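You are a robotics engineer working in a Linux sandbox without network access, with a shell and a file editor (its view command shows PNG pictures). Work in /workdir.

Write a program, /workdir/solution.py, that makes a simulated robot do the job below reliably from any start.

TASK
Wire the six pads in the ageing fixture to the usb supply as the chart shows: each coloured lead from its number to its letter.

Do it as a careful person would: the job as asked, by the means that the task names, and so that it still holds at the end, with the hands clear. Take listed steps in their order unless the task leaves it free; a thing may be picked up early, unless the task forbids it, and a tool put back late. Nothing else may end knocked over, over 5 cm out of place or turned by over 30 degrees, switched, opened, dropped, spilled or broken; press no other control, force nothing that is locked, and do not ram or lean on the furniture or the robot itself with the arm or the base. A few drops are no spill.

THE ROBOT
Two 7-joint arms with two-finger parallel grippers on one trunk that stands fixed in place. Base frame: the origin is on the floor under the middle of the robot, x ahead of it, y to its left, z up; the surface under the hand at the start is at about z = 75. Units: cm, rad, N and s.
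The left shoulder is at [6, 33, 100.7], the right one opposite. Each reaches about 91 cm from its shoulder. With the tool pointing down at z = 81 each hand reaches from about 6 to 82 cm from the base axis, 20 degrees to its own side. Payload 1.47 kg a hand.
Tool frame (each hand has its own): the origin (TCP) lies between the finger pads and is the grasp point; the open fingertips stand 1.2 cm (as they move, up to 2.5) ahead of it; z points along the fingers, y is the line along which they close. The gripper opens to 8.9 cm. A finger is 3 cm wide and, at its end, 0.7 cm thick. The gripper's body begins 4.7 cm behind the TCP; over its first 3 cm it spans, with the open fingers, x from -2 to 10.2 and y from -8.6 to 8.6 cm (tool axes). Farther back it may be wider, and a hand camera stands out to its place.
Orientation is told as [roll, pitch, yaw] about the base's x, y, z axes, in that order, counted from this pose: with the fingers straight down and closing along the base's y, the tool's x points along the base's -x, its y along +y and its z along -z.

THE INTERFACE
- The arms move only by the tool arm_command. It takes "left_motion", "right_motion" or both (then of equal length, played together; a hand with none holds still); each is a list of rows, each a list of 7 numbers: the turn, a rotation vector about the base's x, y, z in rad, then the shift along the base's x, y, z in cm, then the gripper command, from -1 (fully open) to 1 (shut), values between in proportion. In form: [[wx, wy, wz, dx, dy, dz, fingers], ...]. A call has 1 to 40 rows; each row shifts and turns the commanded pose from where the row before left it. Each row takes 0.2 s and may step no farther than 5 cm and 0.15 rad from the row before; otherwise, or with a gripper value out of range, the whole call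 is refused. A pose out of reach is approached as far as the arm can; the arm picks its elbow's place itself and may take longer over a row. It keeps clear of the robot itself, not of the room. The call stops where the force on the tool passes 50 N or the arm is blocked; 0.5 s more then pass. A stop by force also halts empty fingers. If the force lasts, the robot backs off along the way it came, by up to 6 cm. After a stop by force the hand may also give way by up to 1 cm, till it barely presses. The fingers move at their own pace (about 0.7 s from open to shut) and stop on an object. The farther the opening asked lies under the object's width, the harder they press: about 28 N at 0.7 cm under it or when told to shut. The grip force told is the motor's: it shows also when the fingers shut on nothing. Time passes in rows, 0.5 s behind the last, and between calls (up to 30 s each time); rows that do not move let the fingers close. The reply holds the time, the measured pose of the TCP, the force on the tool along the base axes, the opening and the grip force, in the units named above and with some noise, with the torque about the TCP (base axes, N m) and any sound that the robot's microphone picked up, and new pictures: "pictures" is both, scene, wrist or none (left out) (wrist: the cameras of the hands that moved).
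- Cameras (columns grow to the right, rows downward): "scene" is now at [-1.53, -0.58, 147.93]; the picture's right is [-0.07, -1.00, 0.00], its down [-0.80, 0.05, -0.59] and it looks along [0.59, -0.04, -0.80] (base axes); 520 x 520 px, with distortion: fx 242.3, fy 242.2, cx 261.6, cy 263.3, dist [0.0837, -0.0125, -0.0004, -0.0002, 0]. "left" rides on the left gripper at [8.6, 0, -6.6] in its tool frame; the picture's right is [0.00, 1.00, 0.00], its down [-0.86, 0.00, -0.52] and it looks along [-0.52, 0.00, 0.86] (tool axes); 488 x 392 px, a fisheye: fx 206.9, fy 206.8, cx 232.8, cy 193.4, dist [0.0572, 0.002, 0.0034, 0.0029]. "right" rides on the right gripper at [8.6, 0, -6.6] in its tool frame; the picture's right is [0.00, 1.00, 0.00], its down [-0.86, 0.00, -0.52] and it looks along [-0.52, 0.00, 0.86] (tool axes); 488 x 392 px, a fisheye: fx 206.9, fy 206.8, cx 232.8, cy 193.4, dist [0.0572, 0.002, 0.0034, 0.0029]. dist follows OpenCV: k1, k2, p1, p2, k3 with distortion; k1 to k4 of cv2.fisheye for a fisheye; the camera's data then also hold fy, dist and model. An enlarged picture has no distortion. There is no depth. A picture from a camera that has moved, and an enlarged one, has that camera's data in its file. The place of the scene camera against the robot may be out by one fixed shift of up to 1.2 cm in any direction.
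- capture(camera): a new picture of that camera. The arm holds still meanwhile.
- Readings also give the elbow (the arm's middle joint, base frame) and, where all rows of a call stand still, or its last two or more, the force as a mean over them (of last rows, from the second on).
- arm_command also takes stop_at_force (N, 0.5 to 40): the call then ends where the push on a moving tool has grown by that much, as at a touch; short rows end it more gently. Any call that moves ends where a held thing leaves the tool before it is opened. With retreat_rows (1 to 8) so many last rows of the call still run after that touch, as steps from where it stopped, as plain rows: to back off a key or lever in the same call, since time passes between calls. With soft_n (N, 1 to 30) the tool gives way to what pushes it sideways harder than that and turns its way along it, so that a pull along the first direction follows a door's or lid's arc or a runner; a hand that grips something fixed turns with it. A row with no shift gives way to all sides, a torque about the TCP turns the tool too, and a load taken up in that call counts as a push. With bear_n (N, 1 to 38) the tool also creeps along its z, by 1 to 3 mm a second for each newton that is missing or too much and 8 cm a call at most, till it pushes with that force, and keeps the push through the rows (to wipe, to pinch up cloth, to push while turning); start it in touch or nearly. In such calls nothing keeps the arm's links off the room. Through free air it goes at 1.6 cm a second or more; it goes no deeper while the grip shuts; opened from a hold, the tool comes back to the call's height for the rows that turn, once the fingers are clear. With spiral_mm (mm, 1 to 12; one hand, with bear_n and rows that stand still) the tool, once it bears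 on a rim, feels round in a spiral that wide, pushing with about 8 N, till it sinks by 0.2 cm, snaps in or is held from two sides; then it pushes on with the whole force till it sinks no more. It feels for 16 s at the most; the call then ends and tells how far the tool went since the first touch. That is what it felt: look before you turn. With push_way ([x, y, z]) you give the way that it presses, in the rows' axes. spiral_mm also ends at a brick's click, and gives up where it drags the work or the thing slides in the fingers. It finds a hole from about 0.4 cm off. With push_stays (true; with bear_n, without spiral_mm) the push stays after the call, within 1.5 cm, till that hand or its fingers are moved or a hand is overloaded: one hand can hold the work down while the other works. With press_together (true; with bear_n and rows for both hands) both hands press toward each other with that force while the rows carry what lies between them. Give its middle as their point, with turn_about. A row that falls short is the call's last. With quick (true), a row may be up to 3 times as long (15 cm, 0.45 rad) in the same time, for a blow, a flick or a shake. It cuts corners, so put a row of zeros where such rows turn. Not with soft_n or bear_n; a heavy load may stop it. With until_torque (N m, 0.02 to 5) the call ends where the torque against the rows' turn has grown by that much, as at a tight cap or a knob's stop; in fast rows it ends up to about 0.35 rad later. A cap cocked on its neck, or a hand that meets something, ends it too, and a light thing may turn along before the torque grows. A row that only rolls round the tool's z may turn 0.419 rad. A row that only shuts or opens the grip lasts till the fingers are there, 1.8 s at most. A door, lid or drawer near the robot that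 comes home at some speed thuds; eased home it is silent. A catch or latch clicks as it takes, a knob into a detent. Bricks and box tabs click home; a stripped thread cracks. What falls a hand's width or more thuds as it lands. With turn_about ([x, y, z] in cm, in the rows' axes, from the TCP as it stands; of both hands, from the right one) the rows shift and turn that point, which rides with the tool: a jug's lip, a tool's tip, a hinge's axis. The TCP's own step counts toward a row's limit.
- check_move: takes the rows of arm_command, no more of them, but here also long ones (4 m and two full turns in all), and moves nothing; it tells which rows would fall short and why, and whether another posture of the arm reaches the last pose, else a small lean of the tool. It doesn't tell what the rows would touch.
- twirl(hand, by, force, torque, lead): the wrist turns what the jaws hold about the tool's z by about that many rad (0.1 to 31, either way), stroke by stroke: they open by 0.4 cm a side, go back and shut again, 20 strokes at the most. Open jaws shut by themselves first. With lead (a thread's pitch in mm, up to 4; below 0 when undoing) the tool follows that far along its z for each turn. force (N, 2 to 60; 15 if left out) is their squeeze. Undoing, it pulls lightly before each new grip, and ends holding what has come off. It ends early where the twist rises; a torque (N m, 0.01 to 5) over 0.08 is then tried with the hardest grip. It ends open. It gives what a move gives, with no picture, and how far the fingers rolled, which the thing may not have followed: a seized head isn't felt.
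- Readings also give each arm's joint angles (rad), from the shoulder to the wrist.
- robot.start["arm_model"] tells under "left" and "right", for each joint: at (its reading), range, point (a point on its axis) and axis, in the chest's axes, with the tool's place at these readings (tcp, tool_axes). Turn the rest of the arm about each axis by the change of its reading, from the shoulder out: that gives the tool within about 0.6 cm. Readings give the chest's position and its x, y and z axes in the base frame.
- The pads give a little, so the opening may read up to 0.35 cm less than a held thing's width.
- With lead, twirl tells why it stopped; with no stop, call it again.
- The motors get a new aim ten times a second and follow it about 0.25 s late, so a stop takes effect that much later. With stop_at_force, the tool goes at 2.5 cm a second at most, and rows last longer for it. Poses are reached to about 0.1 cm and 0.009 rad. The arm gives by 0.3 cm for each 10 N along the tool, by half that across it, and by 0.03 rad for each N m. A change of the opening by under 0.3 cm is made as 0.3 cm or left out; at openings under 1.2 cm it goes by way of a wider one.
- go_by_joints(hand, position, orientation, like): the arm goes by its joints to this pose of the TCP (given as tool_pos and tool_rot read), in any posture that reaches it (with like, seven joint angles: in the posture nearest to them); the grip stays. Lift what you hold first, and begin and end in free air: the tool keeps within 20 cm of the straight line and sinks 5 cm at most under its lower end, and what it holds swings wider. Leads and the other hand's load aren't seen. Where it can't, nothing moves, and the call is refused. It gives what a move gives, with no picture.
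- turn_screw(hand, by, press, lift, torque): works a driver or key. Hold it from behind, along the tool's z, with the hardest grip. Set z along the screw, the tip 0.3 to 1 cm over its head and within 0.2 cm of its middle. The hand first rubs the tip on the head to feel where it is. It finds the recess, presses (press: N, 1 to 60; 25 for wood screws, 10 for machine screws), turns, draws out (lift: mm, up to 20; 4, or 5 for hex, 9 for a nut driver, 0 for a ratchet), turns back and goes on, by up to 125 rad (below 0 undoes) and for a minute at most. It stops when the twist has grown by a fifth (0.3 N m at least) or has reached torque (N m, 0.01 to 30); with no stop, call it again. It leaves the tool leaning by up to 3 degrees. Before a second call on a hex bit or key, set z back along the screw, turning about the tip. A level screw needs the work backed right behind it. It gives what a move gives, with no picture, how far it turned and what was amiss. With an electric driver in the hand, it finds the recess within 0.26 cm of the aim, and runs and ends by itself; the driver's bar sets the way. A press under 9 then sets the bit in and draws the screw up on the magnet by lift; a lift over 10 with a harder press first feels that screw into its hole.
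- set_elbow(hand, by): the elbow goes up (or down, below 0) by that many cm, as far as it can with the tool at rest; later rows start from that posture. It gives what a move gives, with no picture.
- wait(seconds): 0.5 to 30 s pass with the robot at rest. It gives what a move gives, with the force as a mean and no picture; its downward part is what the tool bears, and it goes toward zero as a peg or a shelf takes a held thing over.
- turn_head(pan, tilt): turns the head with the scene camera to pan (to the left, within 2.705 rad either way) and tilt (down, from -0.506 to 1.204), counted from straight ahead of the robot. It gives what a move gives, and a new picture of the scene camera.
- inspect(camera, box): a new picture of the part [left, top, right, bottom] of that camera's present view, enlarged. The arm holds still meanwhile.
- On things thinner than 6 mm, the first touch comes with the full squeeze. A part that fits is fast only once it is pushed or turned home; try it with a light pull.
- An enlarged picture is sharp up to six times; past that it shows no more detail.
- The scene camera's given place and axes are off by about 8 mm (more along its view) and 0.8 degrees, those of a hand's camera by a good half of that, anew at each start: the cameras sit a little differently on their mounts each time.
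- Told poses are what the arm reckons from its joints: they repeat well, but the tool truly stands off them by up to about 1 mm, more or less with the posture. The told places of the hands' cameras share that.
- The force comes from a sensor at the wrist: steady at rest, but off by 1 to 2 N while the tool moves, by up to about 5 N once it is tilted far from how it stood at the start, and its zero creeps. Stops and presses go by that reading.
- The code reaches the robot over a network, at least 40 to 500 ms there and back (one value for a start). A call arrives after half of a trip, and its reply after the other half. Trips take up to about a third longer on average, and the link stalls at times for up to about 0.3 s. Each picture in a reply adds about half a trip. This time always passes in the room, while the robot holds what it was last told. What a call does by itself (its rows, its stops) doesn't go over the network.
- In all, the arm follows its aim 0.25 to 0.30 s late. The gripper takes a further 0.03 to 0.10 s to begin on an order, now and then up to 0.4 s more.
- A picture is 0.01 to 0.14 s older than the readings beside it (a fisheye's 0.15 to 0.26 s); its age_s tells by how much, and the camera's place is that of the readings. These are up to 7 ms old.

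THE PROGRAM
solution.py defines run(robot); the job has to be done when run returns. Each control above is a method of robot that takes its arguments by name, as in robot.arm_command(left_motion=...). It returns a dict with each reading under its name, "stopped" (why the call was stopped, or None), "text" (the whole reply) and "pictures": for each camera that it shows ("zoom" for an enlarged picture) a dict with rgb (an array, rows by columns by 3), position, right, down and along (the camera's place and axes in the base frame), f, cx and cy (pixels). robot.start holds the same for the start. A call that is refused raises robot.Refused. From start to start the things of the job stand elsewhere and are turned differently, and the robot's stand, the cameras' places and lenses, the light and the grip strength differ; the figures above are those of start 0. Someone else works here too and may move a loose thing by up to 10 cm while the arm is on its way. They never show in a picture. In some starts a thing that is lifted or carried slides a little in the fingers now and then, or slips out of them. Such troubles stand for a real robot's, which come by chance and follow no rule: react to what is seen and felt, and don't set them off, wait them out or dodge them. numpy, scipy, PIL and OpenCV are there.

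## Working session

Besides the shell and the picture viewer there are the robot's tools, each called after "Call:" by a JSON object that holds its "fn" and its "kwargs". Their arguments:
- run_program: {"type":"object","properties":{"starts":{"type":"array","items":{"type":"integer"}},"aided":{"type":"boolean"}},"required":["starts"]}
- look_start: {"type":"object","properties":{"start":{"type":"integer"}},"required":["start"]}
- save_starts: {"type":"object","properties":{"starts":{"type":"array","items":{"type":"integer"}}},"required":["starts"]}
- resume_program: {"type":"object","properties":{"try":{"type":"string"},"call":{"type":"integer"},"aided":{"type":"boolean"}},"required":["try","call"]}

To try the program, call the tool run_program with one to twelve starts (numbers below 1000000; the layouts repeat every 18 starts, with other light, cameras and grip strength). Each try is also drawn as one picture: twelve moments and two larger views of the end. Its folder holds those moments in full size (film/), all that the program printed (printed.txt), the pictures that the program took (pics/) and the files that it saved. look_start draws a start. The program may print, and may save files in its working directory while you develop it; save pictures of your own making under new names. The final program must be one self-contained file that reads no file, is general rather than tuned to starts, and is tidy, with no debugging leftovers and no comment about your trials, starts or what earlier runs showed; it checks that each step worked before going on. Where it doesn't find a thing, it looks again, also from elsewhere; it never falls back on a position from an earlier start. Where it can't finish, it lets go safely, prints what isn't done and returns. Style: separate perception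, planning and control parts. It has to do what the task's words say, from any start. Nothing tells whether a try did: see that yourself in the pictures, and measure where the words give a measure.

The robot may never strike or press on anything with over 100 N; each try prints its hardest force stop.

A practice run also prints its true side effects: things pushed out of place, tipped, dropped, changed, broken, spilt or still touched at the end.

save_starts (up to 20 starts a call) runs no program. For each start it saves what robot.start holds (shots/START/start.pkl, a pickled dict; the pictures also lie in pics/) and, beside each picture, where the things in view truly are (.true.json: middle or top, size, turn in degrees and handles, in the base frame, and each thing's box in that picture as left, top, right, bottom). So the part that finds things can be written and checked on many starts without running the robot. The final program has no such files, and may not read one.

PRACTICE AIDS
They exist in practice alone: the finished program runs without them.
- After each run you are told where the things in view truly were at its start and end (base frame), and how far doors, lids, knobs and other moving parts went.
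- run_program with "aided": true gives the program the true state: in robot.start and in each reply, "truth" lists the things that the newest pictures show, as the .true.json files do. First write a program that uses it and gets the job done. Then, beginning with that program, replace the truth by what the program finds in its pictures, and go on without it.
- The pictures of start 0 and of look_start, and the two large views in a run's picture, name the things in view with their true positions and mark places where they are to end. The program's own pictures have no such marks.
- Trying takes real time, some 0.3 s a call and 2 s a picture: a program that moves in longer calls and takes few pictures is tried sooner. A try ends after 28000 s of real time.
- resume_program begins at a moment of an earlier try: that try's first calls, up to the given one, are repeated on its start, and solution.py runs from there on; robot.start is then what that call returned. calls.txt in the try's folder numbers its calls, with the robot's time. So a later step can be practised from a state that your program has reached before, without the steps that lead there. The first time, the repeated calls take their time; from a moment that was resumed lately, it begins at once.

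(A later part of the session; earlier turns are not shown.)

View /workdir/view/a.png

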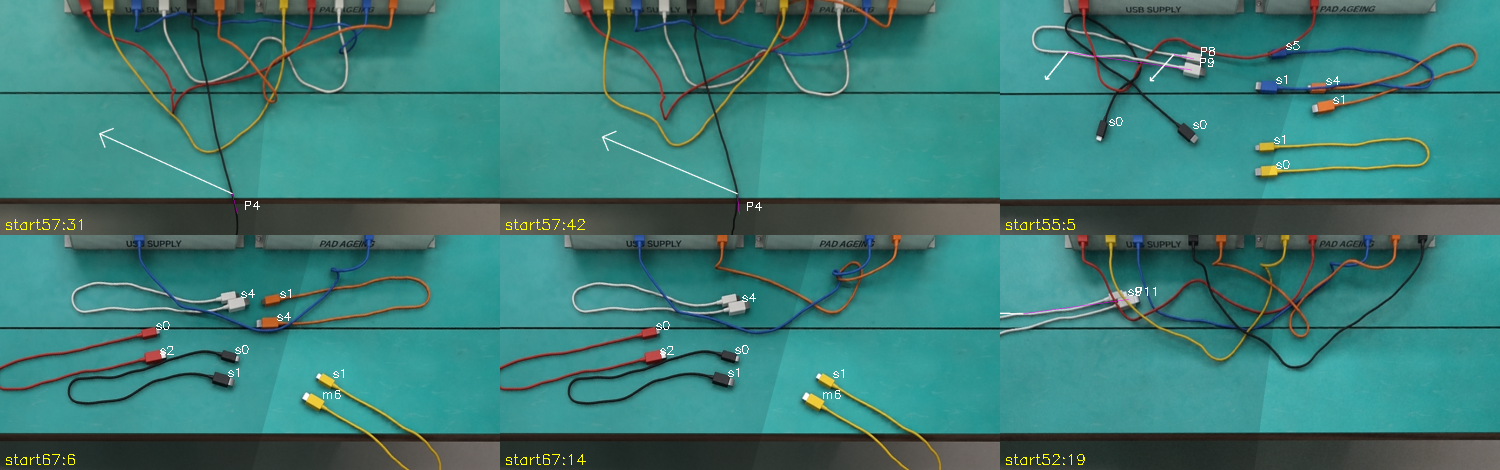

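```bash
cd /workdir && wc -l src/*.py && cat build.sh && cat dbg.py
```

```text
  160 src/10_camera.py
  213 src/20_bench.py
   38 src/25_calib.py
  323 src/30_plugs.py
  550 src/40_plan.py
  166 src/50_control.py
   87 src/60_survey.py
  460 src/70_job.py
 1997 total
#!/bin/bash
# usage: build.sh [extra file appended]
cd /workdir; cat src/*.py $1 > solution.py; python3 -m py_compile solution.py
_LOG=[]
TIME_CAP=2600
import pickle
_KEPT=[]
def keep(view,**k):
    n=sum(l[:1].isdigit() and ' seated ' in l for l in _LOG)-1; _KEPT.append(n); pickle.dump(dict(picture=view.picture,**k),open('hand%02d_%d.pkl'%(n,_KEPT.count(n)),'wb'))
def log(*a):
    _LOG.append(' '.join(str(x) for x in a)); open('log.txt','w').write('\n'.join(_LOG)+'\n')
def describe(g):
    if isinstance(g,Plug): return '%s %s (%.1f %.1f) %.0fdeg s%.2f%s'%(g.kind.name,g.colour,*g.centre[:2],np.degrees(g.yaw),g.fit,'E'*g.on_edge)
    if isinstance(g,Sweep): return describe(g.plug)+' | %s SWEEP %s %s cost%.1f'%(g.hand[0],g.pose.vector().round(1),g.way.round(1),g.cost)
    if isinstance(g,Pull): return describe(g.plug)+' | %s PULL at(%.0f,%.0f) by(%.0f,%.0f) cost%.1f'%(g.hand[0],*g.pose.position[:2],*(g.goal.position-g.pose.position)[:2],g.cost)
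    return describe(g.plug)+' | %s %s%s off%.1f in%.0f yaw%.0f lean%.2f esc%.1f cost%.1f entry%s'%(g.hand[0],'direct' if g.purpose==SEAT else g.purpose.upper(),'',(g.pose.position-g.plug.centre)@heading(g.plug.yaw),g.entry@heading(g.plug.yaw),np.degrees(g.pose.yaw),g.pose.roll,np.linalg.norm(g.escape),g.cost,'' if g.landing is None else g.hover().offset(g.landing.position)[:2].round(1))
def show(arm, tag=''):
    r=arm.rig.readings
    log(tag, '%.0fs'%r['time'], arm.pose.vector().round(2).tolist(), 'F', arm.reading('wrist_force').tolist(), 'w', arm.opening, arm.reading('grip_force'), (r['stopped'] or '')[:50])
def finish(job):
    print('seated',len(job.bench.seated),'actions',sum(not l.startswith(' ') and '|' in l for l in _LOG),'probes',sum(l.startswith('  probe') for l in _LOG),'pops',sum(l.startswith('  !!') and 'pop' in l for l in _LOG))
```

```bash
cd /workdir && cat src/40_plan.py
```

```text
# =============================================================================
# Planning
# =============================================================================

REACH = (30.0, 70.0)       # of the wrist from the shoulder, seen from above
LEAD_SPAN = 40.0           # how far a plug may be laid from its seated twin
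CARRY_Z = 84.0
OVERHANG = 0.6             # of a plug's body past the fingers, in the best grip
BITE = 0.7                 # of a plug's body in the front hand's fingers, in a handover
ROOM = 6.6                 # from a box, for an upright grip on a plug that lies along it
OUTER = 20.0               # from the boxes, where a lead may hang over the table's edge
EASY = 4.5                 # the cost of a grip under which no other way is weighed
DETOUR = 5.0               # the cost of laying a plug down and taking it anew
SEAT, PASS, MOVE = "seat", "pass", "move"       # what a plug is taken for
OTHER = {"left": "right", "right": "left"}


@dataclass(frozen=True)
class Pose:
    """A place of the TCP; yaw counts on past a full turn, as the wrist winds."""
    position: np.ndarray
    yaw: float
    pitch: float = 0.0
    roll: float = 0.0

    def vector(self):
        return np.array([*self.position, self.roll, self.pitch, self.yaw])

    def axes(self):
        return tool_axes(self.roll, self.pitch, self.yaw)

    def shifted(self, shift):
        return replace(self, position=self.position + shift)

    def withdrawn(self, distance):
        return self.shifted(-distance * self.axes()[:, 2])

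    def offset(self, points):
        """How far points lie ahead of this pose, to its left and over it."""
        return (points - self.position) @ np.array([heading(self.yaw), across(self.yaw), UP]).T


@dataclass
class Grip:
    """A way to take hold of a plug.

    The fingers come down at entry from the pose and slide to it, which pushes
    other cords off the plug; the escape draws the plug out from under them.
    """
    plug: Plug
    hand: str
    pose: Pose
    cost: float
    opening: float
    entry: np.ndarray
    escape: np.ndarray
    purpose: str
    landing: Pose = None
    only_to_move: bool = False
    felt: bool = False

    def hover(self):
        """The pose from which the fingers go down, with their tips just over the plug."""
        return self.pose.shifted(self.entry).withdrawn(self.plug.height)

    def is_easy(self):
        return self.cost < EASY + DETOUR * self.only_to_move


@dataclass
class Held:
    """A plug between the fingers: its middle in the tool frame, and whether it points toward the camera's side."""
    plug: Plug
    centre: np.ndarray
    flipped: bool


@dataclass
class Sweep:
    """A push along the table with the shut fingers."""
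    plug: Plug
    hand: str
    pose: Pose
    cost: float
    way: np.ndarray


@dataclass
class Pull:
    """A grip on a plug's cord, a pose on the way, and the one where it is let go."""
    plug: Plug
    hand: str
    pose: Pose
    cost: float
    via: Pose
    goal: Pose


def bearing(hand, position):
    """The heading from a hand's shoulder to a position."""
    return np.arctan2(position[1] - 33.0 * SIDE[hand], position[0] - 6.0)


def wound(hand, position, yaw):
    """The yaw, give or take full turns, that lies in the wrist's range."""
    first = bearing(hand, position) - 0.15 * SIDE[hand]
    return first + SIDE[hand] * (SIDE[hand] * (yaw - first) % (2 * np.pi))


def stretch(hand, position):
    """How far a position is from a hand's shoulder, seen from above."""
    return np.hypot(position[0] - 6.0, position[1] - 33.0 * SIDE[hand])


def in_reach(hand, pose):
    return all(REACH[0] < stretch(hand, part.position) < REACH[1] for part in (pose, pose.withdrawn(25.0)))


def gripper_hull():
    """Points on the nearly shut gripper and its camera, in the tool frame."""
    heights = np.arange(0, 14, 0.2)
    widths = np.interp(heights, [0, 1.8, 1.9, 4.5, 6.0, 6.4, 6.85, 7.2], [1.6, 1.75, 2.25, 2.65, 3.7, 4.35, 5.5, 6.1])
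    return np.array([(x, side * min(width, 3.0 if x > 3 else width), FINGERTIP - height)
                     for height, width in zip(heights, widths) for side in (-1, 0, 1)
                     for x in ((-1.5, 0, 1.5) if height < 7.2 else (-2.0, 2.5, 5.4) if height < 8.4 else (-2.0, 2.5, 10.2))])


HULL = gripper_hull()


class Bench:
    """The two boxes, the socket for each plug, and which plugs are seated, lie rolled over or have jammed."""

    def __init__(self, panels, wiring):
        self.panels, self.wiring = panels, wiring
        self.seated, self.rolled, self.jams = set(), set(), Counter()
        self.forward = heading(panels[0].yaw)

    def socket(self, colour, kind):
        panel = self.panels[kind is SMALL]
        return Pose(panel.sockets()[self.wiring[colour, kind]], panel.yaw)

    def purpose(self, plug):
        """A plug that lies rolled over, or keeps jamming, is squared by passing it from hand to hand."""
        return PASS if plug.end in self.rolled or self.jams[plug.end] > 1 else SEAT

    def hands_for(self, plug):
        """The hands that can start a plug on the way to its socket, the one nearer to that first."""
        place = self.socket(*plug.end).position - 1.5 * self.forward
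        hands = sorted(SIDE, key=lambda hand: stretch(hand, place))
        return hands if self.purpose(plug) == PASS or stretch(hands[1], place) < REACH[1] else hands[:1]

    def can_fetch(self, plug, place):
        """Whether a plug could go to its socket from a place."""
        return any(all(REACH[0] < stretch(hand, place + [0, y, 0]) < REACH[1] for y in (-4, 4))
                   for hand in self.hands_for(plug))

    def seated_plug(self, colour, kind):
        socket = self.socket(colour, kind)
        return Plug(colour, kind, socket.position - kind.length / 2 * self.forward, socket.yaw)

    def loose_kinds(self, colour):
        return [kind for kind in (WIDE, SMALL) if (colour, kind) not in self.seated]

    def gap(self, point):
        return min(panel.distance(point) for panel in self.panels)

    def may_drag(self, plug, way):
        """Whether a plug may go that way: a lead that is loose at both ends could slide off the table."""
        return len(self.loose_kinds(plug.colour)) < 2 or self.gap(plug.centre + way) < OUTER or way @ self.forward > -0.5

    def clears_plugs(self, pose):
        """Whether the gripper keeps off the seated plugs."""
        points = pose.position + HULL @ pose.axes().T
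        return not any((np.abs(self.socket(*end).offset(points) + [2, 0, 0]) < [2, 1.0, 0.7]).all(1).any()
                       for end in self.seated)

    def is_clear(self, pose, margin=0.2):
        """Whether the gripper keeps off the boxes, the seated plugs and what stands behind the faces."""
        points = pose.position + HULL @ pose.axes().T
        for panel in self.panels:
            low = points[:, 2] < TABLE_Z + BOX_HEIGHT + margin / 4
            behind = (points - panel.centre) @ heading(panel.yaw) > 3.0
            if np.any((panel.distance(points) < margin) & (low | behind)):
                return False
        return self.clears_plugs(pose)

    def shade(self, end, point):
        """How much a seated plug and the start of its cord would be in the way to a point (0 to 1)."""
        ahead, aside, _ = self.socket(*end).offset(point)
        return float((0.6 * ramp(ahead, -7, 2) + 0.4 * ramp(ahead, -11, 4)) * (1 - ramp(abs(aside), 3.5, 2)))

    def burial(self, colour, point):
        """How likely a lead is to hang across a point once both its plugs are seated."""
        first, second = (self.socket(colour, kind) for kind in (WIDE, SMALL))
        ahead, aside, _ = first.shifted((second.position - first.position) / 2).offset(point)
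        span = np.linalg.norm(second.position - first.position)
        sag = 0.6 * (52 - span) * max(1 - (2 * aside / span) ** 2, 0) ** 0.7
        spread = 2 + 0.25 * sag
        return (sag > 0) * 2 / spread * np.exp(-0.5 * ((ahead + 4 + sag) / spread) ** 2)


def holding_pose(hand, point, yaw, opening, lean, height):
    """The pose that has the point between the fingertips, the lower one at a height over the table."""
    axis = tool_axes(lean, 0.0, yaw)[:, 2]
    z = TABLE_Z + height + FINGERTIP * np.cos(lean) + (opening / 2 + FINGER_THICKNESS) * abs(np.sin(lean))
    position = point + axis * (z - point[2]) / axis[2]
    return Pose(position, wound(hand, position, yaw), 0.0, lean)


def footing(around, point, yaw, opening):
    """How badly fingers of this opening would be hindered in coming down round a point."""
    return np.dot([1.0, 12.0, 4.0], around.areas(point, yaw, FINGER_WIDTH + 0.5, opening + 1.65))


def repeats(pose, earlier, radius=0.8):
    """How many of the earlier poses were at about this place."""
    return sum(np.linalg.norm(other.position - pose.position) < radius for other in earlier if other)


def vain_tries(plug, tries, way):
    """The earlier tries of one way (Grip, Sweep or Pull) that left the plug where it now lies."""
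    return [earlier for earlier in tries
            if isinstance(earlier, way) and np.linalg.norm(earlier.plug.centre - plug.centre) < 2.0]


def cheapest(actions):
    return min(filter(None, actions), key=lambda action: action.cost, default=None)


def serves(purpose, plug, bench, hand, flipped, lean, overhang):
    """Whether a grip does for a purpose; for a handover it has to leave the other hand its part of the body."""
    hands, most = bench.hands_for(plug), plug.kind.length - 1.3
    if purpose == SEAT:
        return hand in hands and not flipped and OVERHANG <= overhang <= most
    return purpose == PASS and not lean and (hand != hands[0] and overhang == BITE - FINGER_WIDTH if flipped
                                             else hand == hands[0] and BITE + 0.4 <= overhang <= most)


def body_grips(around, bench, hands, purpose):
    """The grips on a plug's body; those that don't serve the purpose can still move it."""
    plug, kind, ahead = around.plug, around.plug.kind, heading(around.plug.yaw)
    narrow, roomy = kind.width + 0.65, kind.width + 1.2
    on_body, on_tip = around.crossings()
    for overhang in (OVERHANG, 0.9, 1.15, 1.5, 1.85, -0.1, -0.7, -1.3, -1.9, BITE - FINGER_WIDTH):
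        point = plug.centre + (kind.length / 2 - overhang - FINGER_WIDTH / 2) * ahead + 0.1 * UP
        slides = (0.0, 1.0, -1.0, 2.0, -2.0) if overhang > 0 else (0.0,)
        hindrances = [footing(around, point + slide * ahead, plug.yaw, narrow) for slide in slides]
        free = footing(around, point, plug.yaw, roomy) < 0.1
        for hand, flip in product(hands, (0.0, np.pi)):
            poses = (holding_pose(hand, point, plug.yaw + flip, narrow, lean, 0.15 * (lean == 0))
                     for lean in (0.0, 0.09, -0.09, 0.17, -0.17))
            pose = next((pose for pose in poses if bench.is_clear(pose)), None)
            if pose is None or not in_reach(hand, pose):
                continue
            use = purpose if serves(purpose, plug, bench, hand, flip, pose.roll, overhang) else MOVE
            cost = float(bool(flip) != plug.on_edge) if use == PASS else abs(overhang - OVERHANG) + 0.5 * bool(flip)
            cost += DETOUR * (use == MOVE) + 4 * abs(pose.roll) + 0.3 * hindrances[0]
            for slide, hindrance in zip(slides, hindrances):
                escape = (-2.5 * np.sign(overhang) if on_tip or on_body and slide <= 0 else 3.0 * (slide > 0)) * ahead
                yield Grip(plug, hand, pose, cost + hindrance + 0.2 * abs(slide),
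                           roomy if free and not (pose.roll or slide) else narrow, slide * ahead, escape, use)


def plan_grip(around, bench, hands, tries, purpose):
    """The best grip on a plug, or None; what has failed where the plug now lies counts against."""
    failed = [earlier.hover() for earlier in vain_tries(around.plug, tries, Grip)]
    grips = list(body_grips(around, bench, hands, purpose))
    for grip in grips:
        twists = grip.purpose == SEAT and grip.plug.kind is WIDE and grip.hand == "right"
        grip.cost += (0.1 * abs(grip.pose.yaw) + 0.5 * twists + 1.5 * len(failed) + 2 * repeats(grip.hover(), failed)
                      + 0.15 * sum(earlier.hand == grip.hand for earlier in tries[1:]))
    for grip in sorted(grips, key=lambda grip: grip.cost):
        if bench.is_clear(grip.pose.shifted(grip.entry)):
            freed = grip.pose.shifted(grip.escape + 0.3 * UP)
            can_escape = in_reach(grip.hand, freed) and bench.is_clear(freed) and bench.may_drag(grip.plug, grip.escape)
            return replace(grip, escape=grip.escape * can_escape)
    return None


def plan_landing(around, grip, bench, tries):
    """Where the fingers come down shut, if other cords lie so near that open ones might take them in."""
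    def clutter(pose, width):
        tips = pose.withdrawn(-FINGERTIP).position + 0.2 * heading(pose.yaw)
        return around.areas(tips, pose.yaw, FINGER_WIDTH + 0.8, width)[0]

    hover, options = grip.hover(), []
    if clutter(hover, grip.opening + 1.75) < 0.15:
        return None
    for radius, turn in ((0.0, 0.0), *product((1.0, 2.0, 3.0, 4.0), np.radians(np.arange(0, 360, 30)))):
        pose = hover.shifted(radius * heading(hover.yaw + turn))
        if not radius or in_reach(grip.hand, pose) and bench.is_clear(pose):
            used = repeats(pose, [earlier.landing for earlier in tries if isinstance(earlier, Grip)])
            options.append((clutter(pose, 1.7) + 0.12 * radius + 0.5 * used, pose))
    return min(options, key=lambda option: option[0])[1]


def plan_handover(hand, held, square, bench):
    """The pose in which a hand offers a plug, and the other hand's pose and hold.

    One hand has the front of the body and the other its back.  They face each
    other if the plug is held square, and otherwise stand at right angles.
    """
    plug, yaw = held.plug, bench.panels[0].yaw
    side = SIDE[hand if held.flipped else OTHER[hand]]
    place = (bench.socket(plug.colour, WIDE).position + bench.socket(plug.colour, SMALL).position) / 2
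    place = np.array([min(place[0] - 12.0, 56.0), np.clip(place[1], -8.0, 8.0), TABLE_Z + 15.0])
    taken = Held(plug, np.array([-held.centre[0] - FINGER_WIDTH - 0.4, 0.0, 2.0]), not held.flipped)
    offer, take = (Pose(place, yaw + side * np.pi * hold.flipped, 0.0, side * np.pi / (2 if square else 4))
                   for hold in (held, taken))
    return offer.shifted(-offer.axes() @ held.centre), take.shifted(-take.axes() @ taken.centre), taken


def plan_sweep(table, plug, bench, tries):
    """A sweep that brings a plug out from close by a box, by its body or its cord; or None."""
    failed, sweeps = [earlier.pose for earlier in vain_tries(plug, tries, Sweep)], []
    body = plug.centre + np.linspace(1.0, -1.0, 5)[:, None] * plug.kind.length / 2 * heading(plug.yaw)
    line = np.vstack([body, table.trace_cord(plug, 8.0)])
    rooms = np.array([bench.gap(point) for point in line]) - np.where(np.arange(len(line)) < 5, 1.9, 1.1)
    for index, hand, side in product(range(2, len(line), 2), SIDE, (-1, 1)):
        point, back = line[index] * [1, 1, 0] + TABLE_Z * UP, np.linalg.norm(line[index] - plug.centre)
        room = rooms[np.abs((line - point) @ across(bench.panels[0].yaw)) < FINGER_WIDTH / 2 + 0.3].min()
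        start, end = max(room - 0.7, 0.85), ROOM - 1.2 + min(0.6 * back, 3.0)
        pose = holding_pose(hand, point + (bench.gap(point) - start) * bench.forward,
                            bench.panels[0].yaw + side * np.pi / 2, 0.0, -0.5 * side, 0.0)
        way = (start - end) * bench.forward
        if (end > bench.gap(point) - 0.8 and in_reach(hand, pose)
                and all(bench.clears_plugs(pose.shifted(share * way)) for share in (0.0, 0.3))):
            cost = (5.5 + 0.3 * back + 8 * max(start - room, 0) + 0.1 * abs(pose.yaw)
                    + len(failed) + 2 * repeats(pose, failed))
            sweeps.append(Sweep(plug, hand, pose, cost, way))
    return cheapest(sweeps)


def cord_holds(table, plug, bench):
    """The places to grip a plug's cord: (point, heading toward the plug, length of cord to it, hindrance)."""
    cord, clutter = table.trace_cord(plug, 32.0), table.clutter()
    for index in range(3, len(cord) - 2, 2):
        point, yaw = cord[index], np.arctan2(*(cord[index - 2] - cord[index + 2])[1::-1])
        beside, trodden = (sum(table.area(clutter, point + side * 1.15 * across(yaw), yaw, *size) for side in (-1, 1))
                           for size in ((FINGER_WIDTH + 1.0, 1.4), (FINGER_WIDTH + 0.4, 0.9)))
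        hidden = sum(table.lies_over(colour, cord[max(index - 4, 0):index + 5])
                     for colour in COLOURS if colour != plug.colour)
        shade = max((bench.shade(end, point) for end in bench.seated), default=0.0)
        hindrance = 1.5 * beside + 6 * min(trodden / 0.15, 1) + 4 * hidden + 4 * shade
        yield point, yaw, np.linalg.norm(plug.tail() - plug.centre) + 0.5 * index, hindrance


def best_pull(pulls, bench, tries):
    """The cheapest of the pulls that the hand can make, or None; what has failed nearby counts against."""
    failed = [earlier.pose for earlier in vain_tries(pulls[0].plug, tries, Pull)] if pulls else []
    for pull in pulls:
        pull.cost += 0.1 * abs(pull.pose.yaw) + len(failed) + 2 * repeats(pull.pose, failed, 3.0)
    return next((pull for pull in sorted(pulls, key=lambda pull: pull.cost)
                 if all(in_reach(pull.hand, pose) and bench.is_clear(pose, 0.5)
                        and abs(wound(pull.hand, pose.position, pose.yaw) - pose.yaw) < 1
                        for pose in (pull.pose, pull.via, pull.goal))), None)


def drawing_pulls(table, plug, twin, bench):
    """The ways to draw a plug into the open by its cord; twin is the lead's other plug, if known."""
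    crowd, margin = table.blurred(table.other_leads(plug.colour), 1.5), table.margin()
    fixed = table.other_leads(plug.colour, *(colour for colour in COLOURS if len(bench.loose_kinds(colour)) == 2))
    for point, yaw, run, hindrance in cord_holds(table, plug, bench):
        for turn, length in product(np.linspace(-1.5, 1.5, 7), (6.0, 9.0, 12.0, 16.0, 20.0)):
            goal = point - length * heading(yaw + turn)
            line = (plug.centre - goal) * [1, 1, 0]
            spot = goal + run * line / np.linalg.norm(line)
            overdrawn = np.linalg.norm(goal - twin.centre) - (LEAD_LENGTH - run - 5.0) if twin else 0.0
            margins = table.at(margin, [goal, spot])
            if (np.linalg.norm(line) < run + 3.0 or margins[0] < 3.0 or bench.gap(goal) < ROOM + 2.0
                    or not bench.may_drag(plug, goal - point) or overdrawn > 0 and twin.end in bench.seated):
                continue
            ploughed = table.crossings(fixed, point, goal - 2.0 * heading(yaw + turn))
            cost = (3.5 + hindrance + 0.1 * run + 0.08 * length + 0.5 * abs(turn) + 0.4 * max(overdrawn, 0)
                    + 40 * table.at(crowd, [spot])[0] + max(ROOM + 3.0 - bench.gap(spot), 0) + max(5.0 - margins[1], 0)
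                    + 0.4 * max(length / 2 + 3.0 - run, 0) + 3 * (not bench.can_fetch(plug, spot)) + 3 * min(ploughed, 2)
                    + (max(4.0 - np.linalg.norm(spot - twin.centre), 0) if twin else 0.0))
            for hand, flip in product(SIDE, (0.0, np.pi)):
                pose = holding_pose(hand, point, yaw + flip, 0.0, 0.0, 0.0)
                there = Pose(pose.position + goal - point, pose.yaw + wrap(np.arctan2(line[1], line[0]) - yaw))
                yield Pull(plug, hand, pose, cost, there.withdrawn(1.3), there.withdrawn(0.3))


def hoisting_pulls(table, plug, twin, bench):
    """The ways to fetch a plug from over the table's edge: high up by its cord, and down to one side."""
    crowd = table.blurred(table.other_leads(plug.colour), 2.5)
    for point, yaw, run, hindrance in cord_holds(table, plug, bench):
        inward = (twin.tail() - point) * [1, 1, 0]
        for hand, flip, side in product(SIDE, (0.0, np.pi), (-1, 1)):
            pose = holding_pose(hand, point, yaw + flip, 0.0, 0.0, 0.0)
            top = pose.shifted(0.55 * inward + min(0.95 * np.linalg.norm(inward), 28.0) * UP)
            goal = pose.shifted(0.55 * inward + 0.7 * side * np.cross(UP, inward) + 3.0 * UP)
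            yield Pull(plug, hand, pose, hindrance + run + 20 * table.at(crowd, [goal.position])[0], top, goal)


def plan_order(table, plugs, bench, tries):
    """The loose plugs by lead, in the order that leaves the fewest of them covered."""
    leads, cords = defaultdict(list), {plug.end: table.trace_cord(plug, LEAD_LENGTH / 2) for plug in plugs}
    for plug in plugs:
        leads[plug.colour].append(plug)

    def harm(first, second):
        covered = sum(5 * max(bench.shade(plug.end, other.centre) for plug in leads[first])
                      + 3 * bench.burial(first, other.centre) for other in leads[second])
        shut_in = 1.2 * max(16 - min(bench.gap(other.centre) for other in leads[second]), 0)
        beneath = sum(5 * min(table.cover(plug, second) / 0.3, 1)
                      + 1.5 * min(table.lies_over(second, cords[plug.end]) / 0.3, 1) for plug in leads[first])
        return (covered + shut_in + beneath + 0.05 * bench.gap(leads[first][0].centre)
                + 30 * (len(bench.loose_kinds(second)) < 2)
                + 4 * max(max(len(tries[plug.end]) for plug in leads[first]) - 12, 0))

    harms = {pair: harm(*pair) for pair in permutations(leads, 2)}
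    order = min(permutations(leads), key=lambda order: sum(harms[pair] for pair in combinations(order, 2)))
    return [leads[colour] for colour in order]


class Planner:
    """Picks what to do next from a view of the table; tries holds the earlier actions on each plug."""

    def __init__(self, table, plugs, bench, tries):
        self.table, self.plugs, self.bench, self.tries = table, plugs, bench, tries

    def twin(self, plug):
        end = plug.colour, plug.kind.other
        if end in self.bench.seated:
            return self.bench.seated_plug(*end)
        return next((other for other in self.plugs if other.end == end), None)

    def grip(self, plug, purpose=None):
        """The best grip on a plug; None for the stand-in of one that doesn't show."""
        if not plug.score:
            return None
        return plan_grip(Surroundings(self.table, plug), self.bench, SIDE, self.tries[plug.end],
                         purpose or self.bench.purpose(plug))

    def move_first(self, in_the_way):
        """A good grip that moves one of these plugs aside, or None."""
        grips = (self.grip(plug, MOVE) for plug in in_the_way if len(self.tries[plug.end]) < 3)
        return next((replace(grip, only_to_move=True) for grip in grips if grip and grip.cost < DETOUR + 6), None)

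    def dislodge(self, plug):
        """The best way to bring a plug into the open without a grip on it, or None."""
        table, bench, tries = self.table, self.bench, self.tries[plug.end]
        hangs = not plug.score and table.at(table.margin(), [plug.centre])[0] < 0.5 and bench.gap(plug.centre) > OUTER
        pulls = (hoisting_pulls if hangs else drawing_pulls)(table, plug, self.twin(plug), bench)
        actions = [best_pull(list(pulls), bench, tries)]
        if bench.gap(plug.centre) < ROOM + 0.5:
            actions.append(plan_sweep(table, plug, bench, tries))
        return cheapest(actions)

    def action(self, plug):
        grip = self.grip(plug)
        return grip if grip and grip.is_easy() else cheapest([grip, self.dislodge(plug)])

    def cost_as_first(self, action):
        """The cost of an action, with what it would do to the lead's other plug if that is still loose."""
        plug, twin, bench = action.plug, self.twin(action.plug), self.bench
        if twin is None or twin.end in bench.seated:
            return action.cost
        return (0.3 * action.cost + 0.5 * max(np.linalg.norm(twin.centre - bench.socket(*plug.end).position) - 28, 0)
                + 1.5 * (bench.gap(twin.centre) < bench.gap(plug.centre)) + 8 * bench.shade(plug.end, twin.centre))

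    def make_room(self, action):
        """The action, unless another plug has to be moved out of its way first."""
        if not isinstance(action, Sweep):
            return action
        plug = action.plug
        return self.move_first(other for other in self.plugs if other is not plug
                               and np.linalg.norm(other.centre - plug.centre - action.way) < 4.0) or action

    def next_action(self):
        """Plugs that seated ones would shut in are fetched out first; then the leads go in one by one."""
        bench = self.bench
        for plug in sorted(self.plugs, key=lambda plug: bench.gap(plug.centre)):
            action = bench.gap(plug.centre) < ROOM and len(self.tries[plug.end]) < 8 and self.action(plug)
            if action and not isinstance(action, Grip):
                return self.make_room(action)
            if action and action.purpose == MOVE:
                return replace(action, only_to_move=True)
        leads = plan_order(self.table, self.plugs, bench, self.tries)
        shaded = self.move_first(other for first, second in combinations(leads, 2) for other in second
                                 if bench.gap(other.centre) < ROOM - 1.0
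                                 or any(bench.shade(plug.end, other.centre) > 0.75 for plug in first))
        if shaded:
            return shaded
        for lead in leads:
            actions = [action for action in map(self.action, lead) if action]
            if actions:
                return self.make_room(min(actions, key=self.cost_as_first))
        return None


def look_pose(grip, bench):
    """A pose from which the hand's camera looks steeply down on the plug."""
    centre = grip.plug.centre * [1, 1, 0] + (TABLE_Z + 11.8) * UP
    for ahead, back in ((4, 0), (2, 0), (0, 0), (2, 3), (0, 3), (0, 6)):
        pose = Pose(centre + ahead * heading(grip.pose.yaw) - back * bench.forward, grip.pose.yaw)
        if in_reach(grip.hand, pose) and bench.is_clear(pose, 0.8):
            return pose
    return grip.pose.withdrawn(9.0)


def search_poses(bench):
    """Hands and poses for a look along the table from either side."""
    middle = (bench.panels[0].centre + bench.panels[1].centre) / 2
    for aside, hand in product((0.0, 22.0), SIDE):
        position = (middle - 14.0 * bench.forward) * [1, 1, 0] + [0, SIDE[hand] * aside, TABLE_Z + 17.0]
        yield hand, Pose(position, SIDE[hand] * np.pi / 2)


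def plan_laying(hand, pose, held, table, bench):
    """The pose that lays a held plug on a free spot from which it can go to its socket, or None."""
    plug, yaw, options = held.plug, pose.yaw + np.pi * held.flipped, []
    here = (pose.position + pose.axes() @ held.centre) * [1, 1, 0] + plug.centre[2] * UP
    target, twin = bench.socket(*plug.end), (plug.colour, plug.kind.other)
    clutter, margin = table.blurred(table.clutter(), 0.6), table.margin()
    footprint = patch(-1.2 * heading(yaw), heading(yaw), across(yaw), 9.0, 5.0, 0.5)
    others = table.other_leads(plug.colour)
    for spot in patch(here, heading(0.0), across(0.0), 61, 61, 1.0).reshape(-1, 3):
        shift = spot - here
        if (np.linalg.norm(spot - plug.centre) < 5 or table.at(margin, [spot])[0] < 7 or bench.gap(spot) < ROOM + 3.5
                or not bench.may_drag(plug, spot - plug.centre)
                or twin in bench.seated and np.linalg.norm(spot - bench.socket(*twin).position) > LEAD_SPAN):
            continue
        cost = (30 * table.at(clutter, spot + footprint).mean() + 0.15 * np.linalg.norm(shift)
                + 0.6 * table.crossings(others, here, spot)
                + 0.1 * max(-shift @ heading(yaw), 0) + 0.03 * np.linalg.norm(spot - target.position))
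        options.append((cost, spot))
    for _, spot in sorted(options, key=lambda option: option[0]):
        goal = holding_pose(hand, spot + held.centre[0] * heading(pose.yaw), pose.yaw, 0.0, 0.0, 0.0)
        if (abs(goal.yaw - pose.yaw) < 1 and in_reach(hand, goal) and bench.is_clear(goal, 1.0)
                and bench.can_fetch(plug, spot)):
            return goal
    return None


def carry_path(start, goal, bench):
    """Poses at carrying height from start to over the goal; the turn is made well off the boxes."""
    def raised(pose, distance):
        position = pose.position * [1, 1, 0] + CARRY_Z * UP
        beyond = (position - bench.panels[0].centre) @ bench.forward + distance
        return Pose(position - max(beyond, 0) * bench.forward, pose.yaw)

    distance = 11.0 if abs(start.yaw - goal.yaw) > 2.2 else 7.0
    return [raised(start, distance), raised(goal, distance), raised(goal, 0.0)]
```

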